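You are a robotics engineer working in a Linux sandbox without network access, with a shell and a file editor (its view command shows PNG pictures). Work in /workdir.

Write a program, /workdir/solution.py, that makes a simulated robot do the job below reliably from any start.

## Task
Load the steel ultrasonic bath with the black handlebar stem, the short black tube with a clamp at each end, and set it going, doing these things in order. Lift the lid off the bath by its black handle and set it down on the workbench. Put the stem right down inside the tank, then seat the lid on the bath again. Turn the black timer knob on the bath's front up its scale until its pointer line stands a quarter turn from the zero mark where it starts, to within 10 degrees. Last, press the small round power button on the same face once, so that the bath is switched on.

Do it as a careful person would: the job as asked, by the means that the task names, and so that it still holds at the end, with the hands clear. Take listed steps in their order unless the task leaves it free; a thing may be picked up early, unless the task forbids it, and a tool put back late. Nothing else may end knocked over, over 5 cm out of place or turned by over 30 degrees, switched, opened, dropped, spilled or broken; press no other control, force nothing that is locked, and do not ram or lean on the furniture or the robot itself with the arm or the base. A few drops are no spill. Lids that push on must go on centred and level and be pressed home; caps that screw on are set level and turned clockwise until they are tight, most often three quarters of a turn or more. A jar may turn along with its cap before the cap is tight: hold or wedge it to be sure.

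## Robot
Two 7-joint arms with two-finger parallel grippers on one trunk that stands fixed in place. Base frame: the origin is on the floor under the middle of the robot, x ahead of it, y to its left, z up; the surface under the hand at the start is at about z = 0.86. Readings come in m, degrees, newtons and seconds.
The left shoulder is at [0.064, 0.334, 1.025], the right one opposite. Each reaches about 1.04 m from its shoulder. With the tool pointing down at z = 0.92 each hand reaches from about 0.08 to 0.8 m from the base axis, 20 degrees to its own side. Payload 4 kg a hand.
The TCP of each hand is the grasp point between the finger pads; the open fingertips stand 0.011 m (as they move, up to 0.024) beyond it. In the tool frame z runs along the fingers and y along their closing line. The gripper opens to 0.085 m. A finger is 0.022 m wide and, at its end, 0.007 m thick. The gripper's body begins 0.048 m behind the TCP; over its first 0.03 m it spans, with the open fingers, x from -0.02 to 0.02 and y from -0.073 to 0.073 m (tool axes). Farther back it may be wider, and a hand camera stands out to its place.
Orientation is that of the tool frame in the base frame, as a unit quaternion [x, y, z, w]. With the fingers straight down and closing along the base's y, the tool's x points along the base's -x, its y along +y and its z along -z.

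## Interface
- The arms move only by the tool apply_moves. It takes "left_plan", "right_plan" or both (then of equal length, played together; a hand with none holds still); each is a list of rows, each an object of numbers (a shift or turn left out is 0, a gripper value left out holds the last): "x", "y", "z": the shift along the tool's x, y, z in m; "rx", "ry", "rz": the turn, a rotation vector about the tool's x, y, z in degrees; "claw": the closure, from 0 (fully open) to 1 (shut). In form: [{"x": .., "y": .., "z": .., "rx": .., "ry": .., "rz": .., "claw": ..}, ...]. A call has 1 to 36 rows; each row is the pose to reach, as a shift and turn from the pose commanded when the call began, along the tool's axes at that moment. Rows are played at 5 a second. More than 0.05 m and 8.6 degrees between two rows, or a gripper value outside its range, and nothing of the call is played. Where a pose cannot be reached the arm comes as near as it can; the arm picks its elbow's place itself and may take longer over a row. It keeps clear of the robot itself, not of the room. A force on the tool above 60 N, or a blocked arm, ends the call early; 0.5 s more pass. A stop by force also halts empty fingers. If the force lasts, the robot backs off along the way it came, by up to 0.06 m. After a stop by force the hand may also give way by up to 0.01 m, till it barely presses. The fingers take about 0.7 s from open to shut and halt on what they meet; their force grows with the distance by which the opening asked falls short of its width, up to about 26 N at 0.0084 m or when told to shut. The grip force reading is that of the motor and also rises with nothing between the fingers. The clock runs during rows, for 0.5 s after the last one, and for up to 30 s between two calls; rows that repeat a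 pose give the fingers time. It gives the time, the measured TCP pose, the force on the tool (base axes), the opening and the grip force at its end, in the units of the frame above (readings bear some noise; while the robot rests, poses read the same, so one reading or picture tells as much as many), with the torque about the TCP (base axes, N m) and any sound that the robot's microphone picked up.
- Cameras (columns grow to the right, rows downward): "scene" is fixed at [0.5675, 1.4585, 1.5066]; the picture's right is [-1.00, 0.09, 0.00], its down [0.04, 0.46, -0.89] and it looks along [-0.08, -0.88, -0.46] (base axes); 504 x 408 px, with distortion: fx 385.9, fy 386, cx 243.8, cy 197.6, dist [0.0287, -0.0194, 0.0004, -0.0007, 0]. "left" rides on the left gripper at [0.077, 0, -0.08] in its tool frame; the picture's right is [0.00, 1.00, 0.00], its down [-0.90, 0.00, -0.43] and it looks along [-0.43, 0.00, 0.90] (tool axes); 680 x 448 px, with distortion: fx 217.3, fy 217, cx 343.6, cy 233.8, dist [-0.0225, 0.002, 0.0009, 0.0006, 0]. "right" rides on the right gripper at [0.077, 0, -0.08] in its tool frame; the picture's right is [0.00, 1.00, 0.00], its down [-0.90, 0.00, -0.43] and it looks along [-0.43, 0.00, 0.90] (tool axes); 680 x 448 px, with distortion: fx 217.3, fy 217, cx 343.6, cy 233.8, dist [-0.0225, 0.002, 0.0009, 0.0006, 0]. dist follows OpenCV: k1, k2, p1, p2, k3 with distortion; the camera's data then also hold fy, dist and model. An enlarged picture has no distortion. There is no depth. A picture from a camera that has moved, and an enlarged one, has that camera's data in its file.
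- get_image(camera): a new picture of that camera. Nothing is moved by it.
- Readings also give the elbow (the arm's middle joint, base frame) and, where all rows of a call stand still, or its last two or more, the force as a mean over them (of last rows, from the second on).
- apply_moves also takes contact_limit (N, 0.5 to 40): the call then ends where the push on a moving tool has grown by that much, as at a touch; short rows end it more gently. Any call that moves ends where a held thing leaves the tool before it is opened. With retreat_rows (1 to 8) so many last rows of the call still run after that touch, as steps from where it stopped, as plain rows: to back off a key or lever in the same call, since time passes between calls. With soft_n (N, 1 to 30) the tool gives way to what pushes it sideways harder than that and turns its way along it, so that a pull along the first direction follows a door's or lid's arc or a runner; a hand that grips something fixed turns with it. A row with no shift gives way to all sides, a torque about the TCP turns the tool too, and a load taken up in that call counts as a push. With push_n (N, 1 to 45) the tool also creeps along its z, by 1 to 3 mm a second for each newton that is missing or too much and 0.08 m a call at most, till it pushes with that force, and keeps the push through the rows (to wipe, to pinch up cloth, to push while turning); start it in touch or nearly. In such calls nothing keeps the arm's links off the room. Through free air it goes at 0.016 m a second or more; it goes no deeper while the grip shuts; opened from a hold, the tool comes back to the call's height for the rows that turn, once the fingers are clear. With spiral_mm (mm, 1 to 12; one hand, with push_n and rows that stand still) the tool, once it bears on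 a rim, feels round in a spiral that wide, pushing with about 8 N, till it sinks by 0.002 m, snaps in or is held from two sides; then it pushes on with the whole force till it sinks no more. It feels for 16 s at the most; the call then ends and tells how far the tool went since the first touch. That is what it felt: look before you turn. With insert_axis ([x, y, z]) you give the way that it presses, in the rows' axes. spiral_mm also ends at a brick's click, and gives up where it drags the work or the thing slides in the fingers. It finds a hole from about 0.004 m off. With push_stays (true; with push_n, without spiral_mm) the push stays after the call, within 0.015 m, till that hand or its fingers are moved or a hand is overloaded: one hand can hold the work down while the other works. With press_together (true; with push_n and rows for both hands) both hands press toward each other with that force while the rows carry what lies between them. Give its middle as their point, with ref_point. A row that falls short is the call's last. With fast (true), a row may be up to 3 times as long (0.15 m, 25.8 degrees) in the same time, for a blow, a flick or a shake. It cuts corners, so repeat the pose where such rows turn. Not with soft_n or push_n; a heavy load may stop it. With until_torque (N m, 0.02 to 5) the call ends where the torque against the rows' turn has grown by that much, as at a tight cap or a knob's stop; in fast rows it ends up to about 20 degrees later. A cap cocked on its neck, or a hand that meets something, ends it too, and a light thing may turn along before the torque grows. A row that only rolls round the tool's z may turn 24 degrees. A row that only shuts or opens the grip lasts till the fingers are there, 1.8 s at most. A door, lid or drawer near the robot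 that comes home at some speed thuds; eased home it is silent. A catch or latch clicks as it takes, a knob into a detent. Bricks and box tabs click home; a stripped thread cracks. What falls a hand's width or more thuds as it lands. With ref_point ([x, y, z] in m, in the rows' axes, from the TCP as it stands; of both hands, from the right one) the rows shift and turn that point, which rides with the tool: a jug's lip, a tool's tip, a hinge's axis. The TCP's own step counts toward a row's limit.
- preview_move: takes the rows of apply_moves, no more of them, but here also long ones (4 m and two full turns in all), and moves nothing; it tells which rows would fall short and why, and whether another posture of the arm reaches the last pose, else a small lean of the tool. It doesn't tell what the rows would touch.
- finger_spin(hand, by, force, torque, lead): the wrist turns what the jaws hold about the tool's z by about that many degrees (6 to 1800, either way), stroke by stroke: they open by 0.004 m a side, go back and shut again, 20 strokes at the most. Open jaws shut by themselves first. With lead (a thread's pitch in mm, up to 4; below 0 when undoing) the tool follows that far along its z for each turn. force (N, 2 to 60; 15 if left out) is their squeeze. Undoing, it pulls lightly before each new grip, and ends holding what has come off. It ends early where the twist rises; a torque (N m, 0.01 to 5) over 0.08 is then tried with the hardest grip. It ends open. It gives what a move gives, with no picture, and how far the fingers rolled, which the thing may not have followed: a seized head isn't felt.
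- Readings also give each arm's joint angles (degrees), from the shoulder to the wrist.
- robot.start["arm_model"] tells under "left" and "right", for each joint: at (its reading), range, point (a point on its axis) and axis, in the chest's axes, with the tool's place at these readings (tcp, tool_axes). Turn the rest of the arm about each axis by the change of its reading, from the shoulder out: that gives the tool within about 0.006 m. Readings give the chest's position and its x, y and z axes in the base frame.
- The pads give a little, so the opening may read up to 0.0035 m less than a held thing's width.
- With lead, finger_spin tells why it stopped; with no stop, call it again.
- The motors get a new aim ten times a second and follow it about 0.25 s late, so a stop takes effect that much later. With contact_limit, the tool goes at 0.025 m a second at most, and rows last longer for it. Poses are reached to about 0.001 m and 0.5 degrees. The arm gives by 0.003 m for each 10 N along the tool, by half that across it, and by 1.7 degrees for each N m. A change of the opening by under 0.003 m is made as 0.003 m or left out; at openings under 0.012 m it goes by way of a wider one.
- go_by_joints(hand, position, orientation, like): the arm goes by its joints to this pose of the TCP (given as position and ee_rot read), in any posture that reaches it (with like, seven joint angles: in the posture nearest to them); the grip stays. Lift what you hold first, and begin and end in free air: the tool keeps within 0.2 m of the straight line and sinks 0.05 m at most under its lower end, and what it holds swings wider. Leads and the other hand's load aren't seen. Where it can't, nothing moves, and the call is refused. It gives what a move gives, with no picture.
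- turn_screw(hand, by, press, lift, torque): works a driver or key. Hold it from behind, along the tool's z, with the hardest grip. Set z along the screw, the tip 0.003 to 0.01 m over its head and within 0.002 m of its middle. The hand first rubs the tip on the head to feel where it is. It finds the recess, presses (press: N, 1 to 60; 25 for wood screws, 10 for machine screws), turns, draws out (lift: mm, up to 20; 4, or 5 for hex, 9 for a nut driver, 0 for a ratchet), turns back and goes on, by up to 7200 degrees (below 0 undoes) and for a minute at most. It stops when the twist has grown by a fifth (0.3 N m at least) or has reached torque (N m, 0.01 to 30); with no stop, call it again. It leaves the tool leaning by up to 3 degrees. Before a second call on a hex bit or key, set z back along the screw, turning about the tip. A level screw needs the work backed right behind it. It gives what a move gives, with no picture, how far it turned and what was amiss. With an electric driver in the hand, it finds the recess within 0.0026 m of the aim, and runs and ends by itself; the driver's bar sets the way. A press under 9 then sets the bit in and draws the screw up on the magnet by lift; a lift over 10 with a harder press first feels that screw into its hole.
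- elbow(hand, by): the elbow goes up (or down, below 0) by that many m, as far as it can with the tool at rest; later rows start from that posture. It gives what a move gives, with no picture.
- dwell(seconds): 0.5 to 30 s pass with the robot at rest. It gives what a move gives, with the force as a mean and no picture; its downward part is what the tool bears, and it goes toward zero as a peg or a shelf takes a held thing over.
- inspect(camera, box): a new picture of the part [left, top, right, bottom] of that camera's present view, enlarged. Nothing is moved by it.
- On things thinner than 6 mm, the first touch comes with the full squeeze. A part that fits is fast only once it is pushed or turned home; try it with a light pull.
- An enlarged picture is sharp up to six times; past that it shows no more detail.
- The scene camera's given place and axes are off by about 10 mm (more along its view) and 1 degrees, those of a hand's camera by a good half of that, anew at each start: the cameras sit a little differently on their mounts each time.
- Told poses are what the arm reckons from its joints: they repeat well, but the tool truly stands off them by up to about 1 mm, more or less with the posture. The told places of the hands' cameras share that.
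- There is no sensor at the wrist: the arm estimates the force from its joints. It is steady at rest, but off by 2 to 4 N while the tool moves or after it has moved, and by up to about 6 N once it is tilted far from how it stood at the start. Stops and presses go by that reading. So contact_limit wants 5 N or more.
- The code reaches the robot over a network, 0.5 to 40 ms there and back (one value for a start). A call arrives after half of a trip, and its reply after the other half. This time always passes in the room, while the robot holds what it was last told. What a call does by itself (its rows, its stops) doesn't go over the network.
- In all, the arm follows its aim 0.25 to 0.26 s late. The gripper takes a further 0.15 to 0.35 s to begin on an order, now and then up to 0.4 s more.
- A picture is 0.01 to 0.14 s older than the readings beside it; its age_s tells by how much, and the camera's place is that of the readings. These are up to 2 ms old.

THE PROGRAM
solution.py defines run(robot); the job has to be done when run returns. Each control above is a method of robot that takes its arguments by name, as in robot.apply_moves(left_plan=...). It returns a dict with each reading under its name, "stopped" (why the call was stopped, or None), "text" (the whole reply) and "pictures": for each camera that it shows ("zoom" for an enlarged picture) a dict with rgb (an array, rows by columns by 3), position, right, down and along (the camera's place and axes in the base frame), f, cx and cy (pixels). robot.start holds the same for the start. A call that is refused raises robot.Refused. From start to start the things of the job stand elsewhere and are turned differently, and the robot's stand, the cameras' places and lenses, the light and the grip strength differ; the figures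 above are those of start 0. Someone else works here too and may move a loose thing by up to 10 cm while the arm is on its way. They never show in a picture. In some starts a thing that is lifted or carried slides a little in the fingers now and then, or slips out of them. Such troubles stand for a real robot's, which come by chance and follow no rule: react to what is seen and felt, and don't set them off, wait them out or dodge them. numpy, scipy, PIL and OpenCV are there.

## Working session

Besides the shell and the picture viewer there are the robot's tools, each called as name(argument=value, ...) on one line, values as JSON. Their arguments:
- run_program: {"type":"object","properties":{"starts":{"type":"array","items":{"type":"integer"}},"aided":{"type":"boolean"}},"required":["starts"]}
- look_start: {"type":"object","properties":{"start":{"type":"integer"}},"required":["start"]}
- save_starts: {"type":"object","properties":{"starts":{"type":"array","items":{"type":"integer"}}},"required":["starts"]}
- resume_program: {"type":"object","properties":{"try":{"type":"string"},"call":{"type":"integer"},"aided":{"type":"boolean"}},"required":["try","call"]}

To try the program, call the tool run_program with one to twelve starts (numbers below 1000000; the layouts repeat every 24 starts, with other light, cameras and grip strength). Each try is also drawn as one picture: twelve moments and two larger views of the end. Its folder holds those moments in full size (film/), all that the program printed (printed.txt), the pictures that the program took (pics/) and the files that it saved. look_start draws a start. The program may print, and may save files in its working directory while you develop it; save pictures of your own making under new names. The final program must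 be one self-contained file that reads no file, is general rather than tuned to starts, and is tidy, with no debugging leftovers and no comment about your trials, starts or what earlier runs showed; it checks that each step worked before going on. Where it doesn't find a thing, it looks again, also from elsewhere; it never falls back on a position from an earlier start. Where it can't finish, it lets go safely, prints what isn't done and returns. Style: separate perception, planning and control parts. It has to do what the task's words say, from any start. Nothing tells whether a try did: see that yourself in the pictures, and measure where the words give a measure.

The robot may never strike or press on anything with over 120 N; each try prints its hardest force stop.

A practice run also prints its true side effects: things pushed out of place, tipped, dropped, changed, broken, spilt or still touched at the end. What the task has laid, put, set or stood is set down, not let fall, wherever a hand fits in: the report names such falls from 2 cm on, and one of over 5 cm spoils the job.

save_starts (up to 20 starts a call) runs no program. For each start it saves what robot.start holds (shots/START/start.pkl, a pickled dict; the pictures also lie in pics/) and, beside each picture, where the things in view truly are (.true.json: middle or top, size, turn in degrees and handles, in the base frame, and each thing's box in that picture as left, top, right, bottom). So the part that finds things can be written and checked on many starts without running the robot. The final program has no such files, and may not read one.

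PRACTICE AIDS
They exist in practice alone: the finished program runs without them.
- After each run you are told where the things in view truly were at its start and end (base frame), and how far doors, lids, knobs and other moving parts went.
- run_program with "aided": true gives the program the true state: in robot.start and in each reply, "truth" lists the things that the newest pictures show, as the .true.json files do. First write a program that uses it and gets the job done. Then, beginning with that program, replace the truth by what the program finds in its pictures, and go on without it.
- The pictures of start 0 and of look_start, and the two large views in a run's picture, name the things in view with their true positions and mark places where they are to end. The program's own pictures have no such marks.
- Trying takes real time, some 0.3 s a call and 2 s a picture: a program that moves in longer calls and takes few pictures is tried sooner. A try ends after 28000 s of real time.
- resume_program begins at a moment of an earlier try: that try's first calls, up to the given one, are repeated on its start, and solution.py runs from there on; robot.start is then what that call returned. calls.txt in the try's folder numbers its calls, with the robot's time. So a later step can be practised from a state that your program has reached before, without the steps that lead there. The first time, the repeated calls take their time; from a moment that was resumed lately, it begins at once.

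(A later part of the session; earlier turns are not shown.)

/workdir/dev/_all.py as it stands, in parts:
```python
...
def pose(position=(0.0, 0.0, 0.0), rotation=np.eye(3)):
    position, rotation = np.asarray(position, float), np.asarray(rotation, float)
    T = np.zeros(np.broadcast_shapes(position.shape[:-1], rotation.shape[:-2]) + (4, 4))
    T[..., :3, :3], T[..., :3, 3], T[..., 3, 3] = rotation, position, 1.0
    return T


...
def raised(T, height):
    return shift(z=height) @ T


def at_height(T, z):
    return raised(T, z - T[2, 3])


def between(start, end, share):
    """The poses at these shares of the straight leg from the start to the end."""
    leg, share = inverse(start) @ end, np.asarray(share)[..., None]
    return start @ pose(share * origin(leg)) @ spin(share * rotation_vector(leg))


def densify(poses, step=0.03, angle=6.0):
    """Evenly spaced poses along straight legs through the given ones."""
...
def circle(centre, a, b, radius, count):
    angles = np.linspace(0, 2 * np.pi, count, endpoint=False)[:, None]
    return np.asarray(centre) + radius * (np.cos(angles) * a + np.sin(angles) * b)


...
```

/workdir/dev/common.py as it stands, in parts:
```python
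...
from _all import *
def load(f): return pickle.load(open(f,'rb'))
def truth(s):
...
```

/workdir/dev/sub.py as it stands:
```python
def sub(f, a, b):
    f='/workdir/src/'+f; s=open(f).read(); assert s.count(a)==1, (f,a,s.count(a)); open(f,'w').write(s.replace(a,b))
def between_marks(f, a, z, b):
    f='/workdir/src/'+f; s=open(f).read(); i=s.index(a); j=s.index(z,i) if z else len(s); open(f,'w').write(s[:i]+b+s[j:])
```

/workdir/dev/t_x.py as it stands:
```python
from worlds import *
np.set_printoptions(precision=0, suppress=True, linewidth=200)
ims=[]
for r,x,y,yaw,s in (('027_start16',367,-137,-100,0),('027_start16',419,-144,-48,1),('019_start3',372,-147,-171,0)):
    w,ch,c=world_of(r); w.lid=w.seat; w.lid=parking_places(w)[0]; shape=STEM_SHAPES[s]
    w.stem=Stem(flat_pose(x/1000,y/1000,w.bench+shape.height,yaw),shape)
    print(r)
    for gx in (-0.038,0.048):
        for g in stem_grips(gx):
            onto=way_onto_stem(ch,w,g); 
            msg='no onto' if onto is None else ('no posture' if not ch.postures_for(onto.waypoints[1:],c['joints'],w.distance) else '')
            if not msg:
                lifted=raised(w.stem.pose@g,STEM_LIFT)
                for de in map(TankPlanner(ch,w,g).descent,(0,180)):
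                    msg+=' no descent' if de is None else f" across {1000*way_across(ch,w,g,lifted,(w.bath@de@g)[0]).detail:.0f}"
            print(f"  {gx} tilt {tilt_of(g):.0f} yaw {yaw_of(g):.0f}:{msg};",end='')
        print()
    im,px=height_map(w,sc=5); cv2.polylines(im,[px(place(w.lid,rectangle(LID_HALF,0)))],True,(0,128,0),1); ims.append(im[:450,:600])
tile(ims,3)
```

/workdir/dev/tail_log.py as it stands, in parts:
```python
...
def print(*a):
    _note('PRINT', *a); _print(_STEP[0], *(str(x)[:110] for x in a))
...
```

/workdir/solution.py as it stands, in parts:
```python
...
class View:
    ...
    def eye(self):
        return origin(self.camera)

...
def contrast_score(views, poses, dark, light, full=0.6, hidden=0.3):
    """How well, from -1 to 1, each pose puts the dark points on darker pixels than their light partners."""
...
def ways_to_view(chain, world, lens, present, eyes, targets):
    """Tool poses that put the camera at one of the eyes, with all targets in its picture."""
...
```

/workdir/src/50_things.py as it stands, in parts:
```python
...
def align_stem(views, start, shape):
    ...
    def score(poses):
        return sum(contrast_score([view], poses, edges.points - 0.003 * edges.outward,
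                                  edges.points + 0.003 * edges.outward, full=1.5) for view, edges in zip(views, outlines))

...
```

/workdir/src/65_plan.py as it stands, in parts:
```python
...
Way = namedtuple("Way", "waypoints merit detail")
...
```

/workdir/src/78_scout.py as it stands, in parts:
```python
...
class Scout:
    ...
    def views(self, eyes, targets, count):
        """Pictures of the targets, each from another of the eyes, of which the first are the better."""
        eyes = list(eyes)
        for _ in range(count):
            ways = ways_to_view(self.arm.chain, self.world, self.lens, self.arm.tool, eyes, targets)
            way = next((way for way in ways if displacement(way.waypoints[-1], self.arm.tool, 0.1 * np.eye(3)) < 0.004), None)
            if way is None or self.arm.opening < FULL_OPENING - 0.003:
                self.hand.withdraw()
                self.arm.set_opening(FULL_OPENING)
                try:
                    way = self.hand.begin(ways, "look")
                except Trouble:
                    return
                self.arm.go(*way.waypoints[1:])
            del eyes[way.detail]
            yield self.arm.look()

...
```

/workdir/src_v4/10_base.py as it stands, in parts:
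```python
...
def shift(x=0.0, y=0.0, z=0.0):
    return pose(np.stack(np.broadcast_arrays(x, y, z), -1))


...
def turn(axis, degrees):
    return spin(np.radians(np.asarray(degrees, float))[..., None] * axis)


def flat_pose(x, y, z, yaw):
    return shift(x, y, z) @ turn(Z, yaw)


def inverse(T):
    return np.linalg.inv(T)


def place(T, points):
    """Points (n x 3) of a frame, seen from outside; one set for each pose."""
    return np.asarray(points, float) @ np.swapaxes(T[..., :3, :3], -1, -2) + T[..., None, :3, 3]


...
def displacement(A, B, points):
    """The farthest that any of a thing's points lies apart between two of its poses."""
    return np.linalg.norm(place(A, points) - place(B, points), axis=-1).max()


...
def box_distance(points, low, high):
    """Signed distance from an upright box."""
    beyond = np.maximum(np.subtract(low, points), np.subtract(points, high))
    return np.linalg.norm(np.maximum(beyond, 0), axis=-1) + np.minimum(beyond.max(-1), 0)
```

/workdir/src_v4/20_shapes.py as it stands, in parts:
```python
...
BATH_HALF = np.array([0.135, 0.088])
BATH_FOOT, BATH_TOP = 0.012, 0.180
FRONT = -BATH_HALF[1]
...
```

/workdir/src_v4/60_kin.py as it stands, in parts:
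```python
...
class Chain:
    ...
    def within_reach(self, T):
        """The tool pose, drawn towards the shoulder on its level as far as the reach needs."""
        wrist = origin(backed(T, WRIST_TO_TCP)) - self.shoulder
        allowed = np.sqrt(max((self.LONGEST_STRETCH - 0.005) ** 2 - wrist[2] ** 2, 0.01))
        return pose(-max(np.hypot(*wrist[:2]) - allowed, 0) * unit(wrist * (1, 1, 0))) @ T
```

View /workdir/view/t.png

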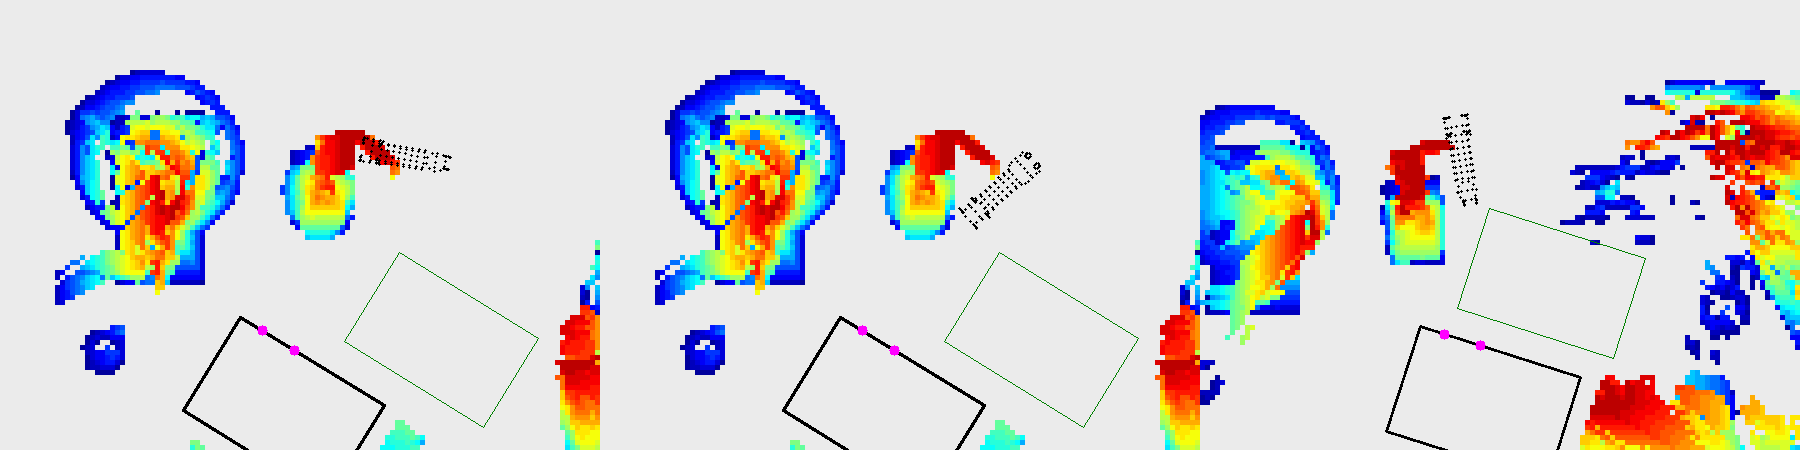

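```bash
cd /workdir/dev && python - <<'E'
from sub import *
between_marks('65_plan.py','''    enough, ways = min(0.035''','''def ways_with_grip''','''    steps_aside = pose(circle((0, 0, 0), X, Y, 0.06, 8)) @ lifted
    aside = steps_aside[np.argmax(sum(world.clearance(raised(steps_aside, up), load) for up in (0.0, 0.08)))]
    enough, ways = min(0.035, world.clearance(lifted, load) - 0.003), []
    for start, rise, extra, share in product((lifted, aside), (0.0, 0.08, 0.16, 0.24), (0.02, 0.06), (0.7, 0.5, 0.3)):
        halfway = at_height(between(start, entry, share), entry[2, 3] + extra)
        waypoints = [chain.within_reach(T) for T in (start, raised(start, rise), halfway, raised(entry, 0.02))]
        clearance = world.clearance(densify([lifted, *waypoints], 0.025, 10), load).min()
        ways.append(Way([*waypoints, entry], 1000 * min(clearance, 0.035) - 30 * rise, clearance))
        if clearance > enough:
            break
    return max(ways, key=lambda way: way.merit)


''')
E
python t_x.py | cut -c1-700; cat ../src/60_kin.py
```

```text
027_start16
  -0.038 tilt 175 yaw 180:no onto;  -0.038 tilt 175 yaw 0:no onto;  -0.038 tilt 175 yaw 180: across -16 no descent;  -0.038 tilt 175 yaw 0:no onto;  -0.038 tilt 165 yaw 180: across 8 across 8;  -0.038 tilt 165 yaw 0:no onto;  -0.038 tilt 155 yaw 180: across 9 across 9;  -0.038 tilt 155 yaw 0: across 1 across 1;  -0.038 tilt 145 yaw 180: across 9 across 9;  -0.038 tilt 145 yaw 0: across 9 across 9;  -0.038 tilt 135 yaw 180: across 9 across 9;  -0.038 tilt 135 yaw 0: across 9 across 9;
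  0.048 tilt 175 yaw 180:no onto;  0.048 tilt 175 yaw 0:no onto;  0.048 tilt 175 yaw 180:no onto;  0.048 tilt 175 yaw 0:no onto;  0.048 tilt 165 yaw 180:no onto;  0.048 tilt 165 yaw 0:no onto;  0.048 tilt 155 yaw 180:no onto;  0.048 tilt 155 yaw 0:no onto;  0.048 tilt 145 yaw 180:no onto;  0.048 tilt 145 yaw 0:no onto;  0.048 tilt 135 yaw 180:no onto;  0.048 tilt 135 yaw 0:no onto;
027_start16
  -0.038 tilt 175 yaw 180:no onto;  -0.038 tilt 175 yaw 0:no onto;  -0.038 tilt 175 yaw 180:no onto;  -0.038 tilt 175 yaw 0:no onto;  -0.038 tilt 165 yaw 180: across -2 across -2;  -0.038 tilt 165 yaw 0:no onto;  -0.038 tilt 155 yaw 180: across 3 across 3;  -0.038 tilt 155 yaw 0:no onto;  -0.038 tilt 145 yaw 180: across 4 across 4;  -0.038 tilt 145 yaw 0: across 4 across 4;  -0.038 tilt 135 yaw 180: across 4 across 4;  -0.038 tilt 135 yaw 0: across 4 across 4;
  0.048 tilt 175 yaw 180:no onto;  0.048 tilt 175 yaw 0:no onto;  0.048 tilt 175 yaw 180:no onto;  0.048 tilt 175 yaw 0:no onto;  0.048 tilt 165 yaw 180:no onto;  0.048 tilt 165 yaw 0:no onto;  0.048 tilt 155 yaw 180:no onto;  0.048 tilt 155 yaw 0:no onto;  0.048 tilt 145 yaw 180:no onto;  0.048 tilt 145 yaw 0:no onto;  0.048 tilt 135 yaw 180:no onto;  0.048 tilt 135 yaw 0:no onto;
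019_start3
  -0.038 tilt 175 yaw 180:no onto;  -0.038 tilt 175 yaw 0:no onto;  -0.038 tilt 175 yaw 180:no onto;  -0.038 tilt 175 yaw 0:no onto;  -0.038 tilt 165 yaw 180:no onto;  -0.038 tilt 165 yaw 0:no onto;  -0.038 tilt 155 yaw 180:no onto;  -0.038 tilt 155 yaw 0:no onto;  -0.038 tilt 145 yaw 180:no onto;  -0.038 tilt 145 yaw 0:no onto;  -0.038 tilt 135 yaw 180:no onto;  -0.038 tilt 135 yaw 0:no onto;
  0.048 tilt 175 yaw 180:no onto;  0.048 tilt 175 yaw 0:no onto;  0.048 tilt 175 yaw 180:no onto;  0.048 tilt 175 yaw 0:no onto;  0.048 tilt 165 yaw 180:no onto;  0.048 tilt 165 yaw 0:no onto;  0.048 tilt 155 yaw 180: across 4 across 4;  0.048 tilt 155 yaw 0: across 13 across 15;  0.048 tilt 145 yaw 180:no posture;  0.048 tilt 145 yaw 0:no posture;  0.048 tilt 135 yaw 180:no posture;  0.048 tilt 135 yaw 0:no posture;
# =============================================================================
# Planning: the arm
# =============================================================================

DOWN = turn(Y, 180.0)


def tool_attitude(heading, lean, roll):
    """Fingers down, leaning forward along the heading; with no roll the camera is behind and below."""
    return turn(Z, heading) @ turn(Y, 180.0 - np.asarray(lean, float)) @ turn(Z, roll)


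def backed(T, distance):
    return T @ shift(z=-distance)


class Chain:
    """One arm's kinematics, for many postures at once. Joint angles are in radians."""

    LONGEST_STRETCH = 0.724  # from shoulder to wrist, with the elbow still a little bent

    def __init__(self, model, chest):
        self.reference = np.radians(model["at"])
        self.limits = np.radians(model["range"])
        self.points = place(chest, model["point"])
        self.axes = unit(np.array(model["axis"]) @ chest[:3, :3].T)
        u, _, vt = np.linalg.svd(np.transpose(model["tool_axes"]))
        self.tool = chest @ pose(model["tcp"], u @ vt)
        self.shoulder = np.array([*self.points[0, :2], self.points[1, 2]])

    def forward(self, q):
        """Tool poses, and each joint's point and axis."""
        R, t = np.tile(np.eye(3), (len(q), 1, 1)), np.zeros((len(q), 3))
        points, axes = [], []
        for point, axis, angle in zip(self.points, self.axes, (q - self.reference).T):
            points.append(R @ point + t)
            axes.append(R @ axis)
            K = np.cross(np.eye(3), axis)
            R = R @ (np.eye(3) + np.sin(angle)[:, None, None] * K + (1 - np.cos(angle))[:, None, None] * (K @ K))
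            t = points[-1] - R @ point
        return pose(t, R) @ self.tool, np.stack(points, 1), np.stack(axes, 1)

    def solve(self, q, goal, rounds):
        """Damped steps towards the goal. Gives the postures, what is left of the error, and the elbows."""
        for _ in range(rounds + 1):
            T, points, axes = self.forward(q)
            error = np.c_[origin(goal) - origin(T), 0.3 * rotation_vector(goal @ inverse(T))]
            J = np.concatenate([np.cross(axes, origin(T)[:, None] - points), 0.3 * axes], -1)
            step = (J @ np.linalg.solve(np.swapaxes(J, 1, 2) @ J + 1e-4 * np.eye(6), error[..., None]))[..., 0]
            step *= np.minimum(1, 0.4 / (np.abs(step).max(1, keepdims=True) + 1e-9))
            q = np.clip(q + step, *self.limits.T)
        return q, np.linalg.norm(error, axis=1), points[:, 3]

    def track(self, q, path, distance):
        """The least freedom, in degrees, that each posture keeps while the tool follows the path.

        It is bounded by the joints' limits, the elbow's room and the forearm's distance from things.
        """
        freedom = np.full(len(q), 90.0)
        side = np.sign(self.shoulder[1])
        for goal in path:
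            q, error, elbow = self.solve(q, goal, 3)
            to_limit = np.degrees(np.minimum(q - self.limits[:, 0], self.limits[:, 1] - q)).min(1)
            forearm = np.linspace(origin(backed(goal, WRIST_TO_TCP)), elbow, 6)
            room = 300 * np.min([elbow[:, 2] - self.shoulder[2] - 0.1, side * elbow[:, 1] + 0.02,
                                 distance(forearm).min(0) - 0.04], axis=0)
            freedom = np.minimum(freedom, np.minimum(to_limit, room) - 5000 * np.maximum(error - 0.002, 0))
        return freedom

    def postures_for(self, waypoints, present, distance):
        """Postures in which the arm can begin a path, each with its merit, the best first."""
        path = densify(waypoints, 0.04, 10.0)
        wrist = origin(backed(path[0], WRIST_TO_TCP))
        towards = np.sign(self.axes[0, 2]) * np.radians(bearing(wrist - self.shoulder))
        seeds = [(towards + swivel, 0.5, swivel, 1.3, forearm, bend, roll)
                 for swivel, (forearm, bend), roll in product(
                     (0, -0.5, 0.5, -1.1, 1.1), ((0, 1.1), (-2, -0.8), (2, -0.8)), (-2, 0, 2))]
        q, error, _ = self.solve(np.vstack([present, seeds]), path[0], 25)
        q = q[error < 0.002]
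        if not len(q):
            return []
        freedom = self.track(q, path, distance)
        merit = (np.minimum(freedom, 20) - 0.02 * np.degrees(np.abs(q - present)).max(1)
                 - 0.03 * np.degrees(np.abs(q[:, 2]) + np.abs(q[:, 4])))
        postures = []
        for i in np.argsort(-merit):
            if freedom[i] > 1 and all(np.abs(q[i] - other).max() > 0.3 for other, _ in postures):
                postures.append((q[i], float(merit[i])))
        return postures

    def stretch(self, T):
        """By how much the wrist of each tool pose lies beyond the arm's comfortable reach."""
        return np.linalg.norm(origin(backed(T, WRIST_TO_TCP)) - self.shoulder, axis=-1) - self.LONGEST_STRETCH

    def within_reach(self, T):
        """The tool pose, drawn towards the shoulder on its level as far as the reach needs."""
        wrist = origin(backed(T, WRIST_TO_TCP)) - self.shoulder
        allowed = np.sqrt(max((self.LONGEST_STRETCH - 0.005) ** 2 - wrist[2] ** 2, 0.01))
        return pose(-max(np.hypot(*wrist[:2]) - allowed, 0) * unit(wrist * (1, 1, 0))) @ T
```

```bash
cd /workdir/dev && sed -n 40,90p ../src/55_room.py && cat ../src/35_calib.py && cat > lint.py <<'E'
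import ast,glob,re,collections
src=''.join(open(f).read() for f in sorted(glob.glob('/workdir/src/*.py')))
t=ast.parse(src); words=collections.Counter(re.findall(r'\w+',src))
for n in ast.walk(t):
    names=[]
    if isinstance(n,(ast.FunctionDef,ast.ClassDef)): names=[n.name]
    elif isinstance(n,ast.Name) and isinstance(n.ctx,ast.Store): names=[n.id]
    elif isinstance(n,ast.Attribute) and isinstance(n.ctx,ast.Store): names=[n.attr]
    elif isinstance(n,ast.alias): names=[n.asname or n.name]
    for k in names:
        if words[k]<2 and k!='run': print('unused',k)
    if isinstance(n,ast.FunctionDef):
        st={m.id for m in ast.walk(n) if isinstance(m,ast.Name) and isinstance(m.ctx,ast.Store)}|{a.arg for a in n.args.args}
        ld={m.id for m in ast.walk(n) if isinstance(m,ast.Name) and isinstance(m.ctx,ast.Load)}
        if st-ld-{'_','self'}: print('unused in',n.name,st-ld-{'_','self'})
for l in src.split('\n'):
    if len(l)>120: print('LONG',l)
E
python lint.py
```

```text
    def add(self, view):
        wood = wood_mask(view)
        verdict = np.where(cv2.erode(wood.astype(np.uint8), np.ones((3, 3))), -1, bench_outline(wood).astype(int))
        undecided = self.doubts >= 0
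        verdicts, seen = view.look_up(verdict.astype(np.float32), self.cells[undecided])
        self.doubts[undecided] = np.where(seen & (verdicts < -0.9), -1, self.doubts[undecided] + (seen & (verdicts > 0)))
        if wood.any():
            self._add_top(view, wood | (view.grey > np.median(view.grey[wood])))

    def _add_top(self, view, wood):
        layers, seen = view.look_up(np.dstack([view.grey, wood.astype(np.float32)]), self.top)
        step = ndimage.morphological_gradient(layers[..., 0], 3)
        clean = (layers[..., 1] > 0.5) & (step < 0.33)
        slant = np.linalg.norm(self.top[..., :2] - view.eye[:2], axis=-1) / (view.eye[2] - self.bench)
        slants = np.concatenate([self.slants, np.where(ndimage.binary_erosion(seen), slant, 9.0)[None]])
        order = np.argsort(slants, axis=0, kind="stable")[:2]
        self.slants = np.take_along_axis(slants, order, 0)
        self.clean = np.take_along_axis(np.concatenate([self.clean, clean[None]]), order, 0)

    def leave_out(self, T, low, high):
        """Forget what lies in a box of the frame T: a thing that is reckoned with by its own shape."""
        self.doubts[box_distance(place(inverse(T), self.cells.reshape(-1, 3)), low, high).reshape(self.doubts.shape) < 0] = -1

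    def clutter_distance(self):
        """A function that gives the distance of points from the things on the bench, flat ones and shadows apart."""
        filled = (self.doubts >= 2) & (self.cells[..., 2] > self.bench + self.CELL)
        labels, _ = ndimage.label(filled, np.ones((3, 3, 3)))
        standing = np.isin(labels, np.unique(labels[:, :, :3])) & filled
        field = (ndimage.distance_transform_edt(~standing) - ndimage.distance_transform_edt(standing)) * self.CELL

        def distance(points):
            index = (points - self.cells[0, 0, 0]) / self.CELL
            return ndimage.map_coordinates(field, np.moveaxis(index, -1, 0), order=1, mode="constant", cval=0.1)
        return distance

    def bare_distance(self):
        """A function that gives how far points lie inside the bare parts of the bench's top."""
        labels, _ = ndimage.label(~self.clean.all(axis=0), np.ones((3, 3)))
        taken = (labels > 0) & (np.bincount(labels.ravel())[labels] > 25)
        field = ndimage.distance_transform_edt(~taken) * self.FINE

        def distance(points):
            index = (points[..., :2] - self.low) / self.FINE
            return ndimage.map_coordinates(field, np.moveaxis(index, -1, 0), order=0, mode="constant", cval=0.0)
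        return distance


# =============================================================================
# Perception: how the hand camera sits on its mount
# =============================================================================

def grain_features(view, bench, radius=0.42, cell=0.0015):
    """Features of the bench's top as seen from straight above: places, descriptors and rays."""
    low = view.eye[:2] - radius
    grid = level_grid(low, low + 2 * radius, cell, bench)
    grey, seen = view.look_up(view.grey, grid)
    image = np.clip(90 * (grey - ndimage.uniform_filter(grey, 41)) * 2 + 128, 0, 255).astype(np.uint8)
    usable = cv2.erode(seen.astype(np.uint8), np.ones((9, 9)))
    keys, descriptors = cv2.SIFT_create(1500, contrastThreshold=0.02).detectAndCompute(image, usable)
    if len(keys) < 2:
        return None
    points = np.c_[low + cell * np.array([key.pt[::-1] for key in keys]), np.full(len(keys), bench)]
    return points, descriptors, view.rays(view.project(points)[0])


def matched_rays(views, bench):
    """For features seen twice: the told camera pose and the ray, in either picture."""
    features = [(view, grain_features(view, bench)) for view in views]
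    matches = []
    for (view_a, a), (view_b, b) in combinations([pair for pair in features if pair[1]], 2):
        near = np.linalg.norm(a[0][:, None] - b[0][None], axis=-1) < 0.035
        for pair in cv2.BFMatcher().knnMatch(a[1], b[1], k=2, mask=near.astype(np.uint8)):
            if len(pair) == 2 and pair[0].distance < 0.65 * pair[1].distance:
                matches.append((view_a.told, a[2][pair[0].queryIdx], view_b.told, b[2][pair[0].trainIdx]))
    return [np.array(column) for column in zip(*matches)]


def calibrate(mount, views):
    """Correct the mount so that the wood grain falls on the same spots in all views. Gives the bench's height."""
    def error_of(values):
        return pose(values[:3]) @ spin(values[3:6])

    def misses(values, told_a, rays_a, told_b, rays_b):
        spots = []
        for told, rays in ((told_a, rays_a), (told_b, rays_b)):
            camera = told @ error_of(values)
            direction = (camera[:, :3, :3] @ rays[..., None])[..., 0]
            spots.append(origin(camera) + direction * (BENCH_HEIGHT + values[6] - camera[:, 2, 3:]) / direction[:, 2:])
        expected_spread = np.r_[0.005, 0.005, 0.007, 0.01, 0.01, 0.01, 0.0005]
        return np.r_[(spots[0] - spots[1])[:, :2].ravel() * 1000, np.tile(0.3 * values / expected_spread, 100)]

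    values = np.zeros(7)
    for scales in ((6, 2), (2, 1)):
        matches = matched_rays(views, BENCH_HEIGHT + values[6])
        if not matches or len(matches[0]) < 100:
            raise Trouble("the pictures show too little of the bench")
        for scale in scales:
            fit = least_squares(misses, values, args=matches, loss="cauchy", f_scale=scale, x_scale=1e-3, max_nfev=20)
            values = fit.x
        mount.error = error_of(values)
    return BENCH_HEIGHT + values[6]


unused flat_pose
unused BATH_FOOT
LONG                                   edges.points + 0.003 * edges.outward, full=1.5) for view, edges in zip(views, outlines))
LONG         self.doubts[undecided] = np.where(seen & (verdicts < -0.9), -1, self.doubts[undecided] + (seen & (verdicts > 0)))
LONG         self.doubts[box_distance(place(inverse(T), self.cells.reshape(-1, 3)), low, high).reshape(self.doubts.shape) < 0] = -1
LONG             way = next((way for way in ways if displacement(way.waypoints[-1], self.arm.tool, 0.1 * np.eye(3)) < 0.004), None)
```

```bash
cd /workdir/dev && python - <<'E'
from sub import *
sub('10_base.py','''def flat_pose(x, y, z, yaw):
    return shift(x, y, z) @ turn(Z, yaw)


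''','')
sub('20_shapes.py','BATH_FOOT, BATH_TOP = 0.012, 0.180','BATH_TOP = 0.180')
sub('50_things.py','''        return sum(contrast_score([view], poses, edges.points - 0.003 * edges.outward,
                                  edges.points + 0.003 * edges.outward, full=1.5) for view, edges in zip(views, outlines))''','''        return sum(contrast_score([view], poses, points - 0.003 * outward, points + 0.003 * outward, full=1.5)
                   for view, (points, _, outward, _) in zip(views, outlines))''')
sub('55_room.py','''        self.doubts[undecided] = np.where(seen & (verdicts < -0.9), -1, self.doubts[undecided] + (seen & (verdicts > 0)))''','''        free, covered = seen & (verdicts < -0.9), seen & (verdicts > 0)
        self.doubts[undecided] = np.where(free, -1, self.doubts[undecided] + covered)''')
sub('55_room.py','''        self.doubts[box_distance(place(inverse(T), self.cells.reshape(-1, 3)), low, high).reshape(self.doubts.shape) < 0] = -1''','''        inside = box_distance(place(inverse(T), self.cells.reshape(-1, 3)), low, high) < 0
        self.doubts[inside.reshape(self.doubts.shape)] = -1''')
sub('78_scout.py','''            ways = ways_to_view(self.arm.chain, self.world, self.lens, self.arm.tool, eyes, targets)
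            way = next((way for way in ways if displacement(way.waypoints[-1], self.arm.tool, 0.1 * np.eye(3)) < 0.004), None)
''','''            here = self.arm.tool
            ways = ways_to_view(self.arm.chain, self.world, self.lens, here, eyes, targets)
            way = next((way for way in ways if displacement(way.waypoints[-1], here, 0.1 * np.eye(3)) < 0.004), None)
''')
s=open('common.py').read()
open('common.py','w').write(s.replace("def load(f):","def flat_pose(x, y, z, yaw): return shift(x, y, z) @ turn(Z, yaw)\ndef load(f):"))
E
python lint.py; cd .. && cat src/*.py dev/tail_log.py > solution.py && python -c "import ast;ast.parse(open('solution.py').read())"; cat src/*.py | grep -n -B3 -A0 '^# ====' | grep -v '^--' | awk 'NR%4==1' | head -0
```

```text
(no output)
```

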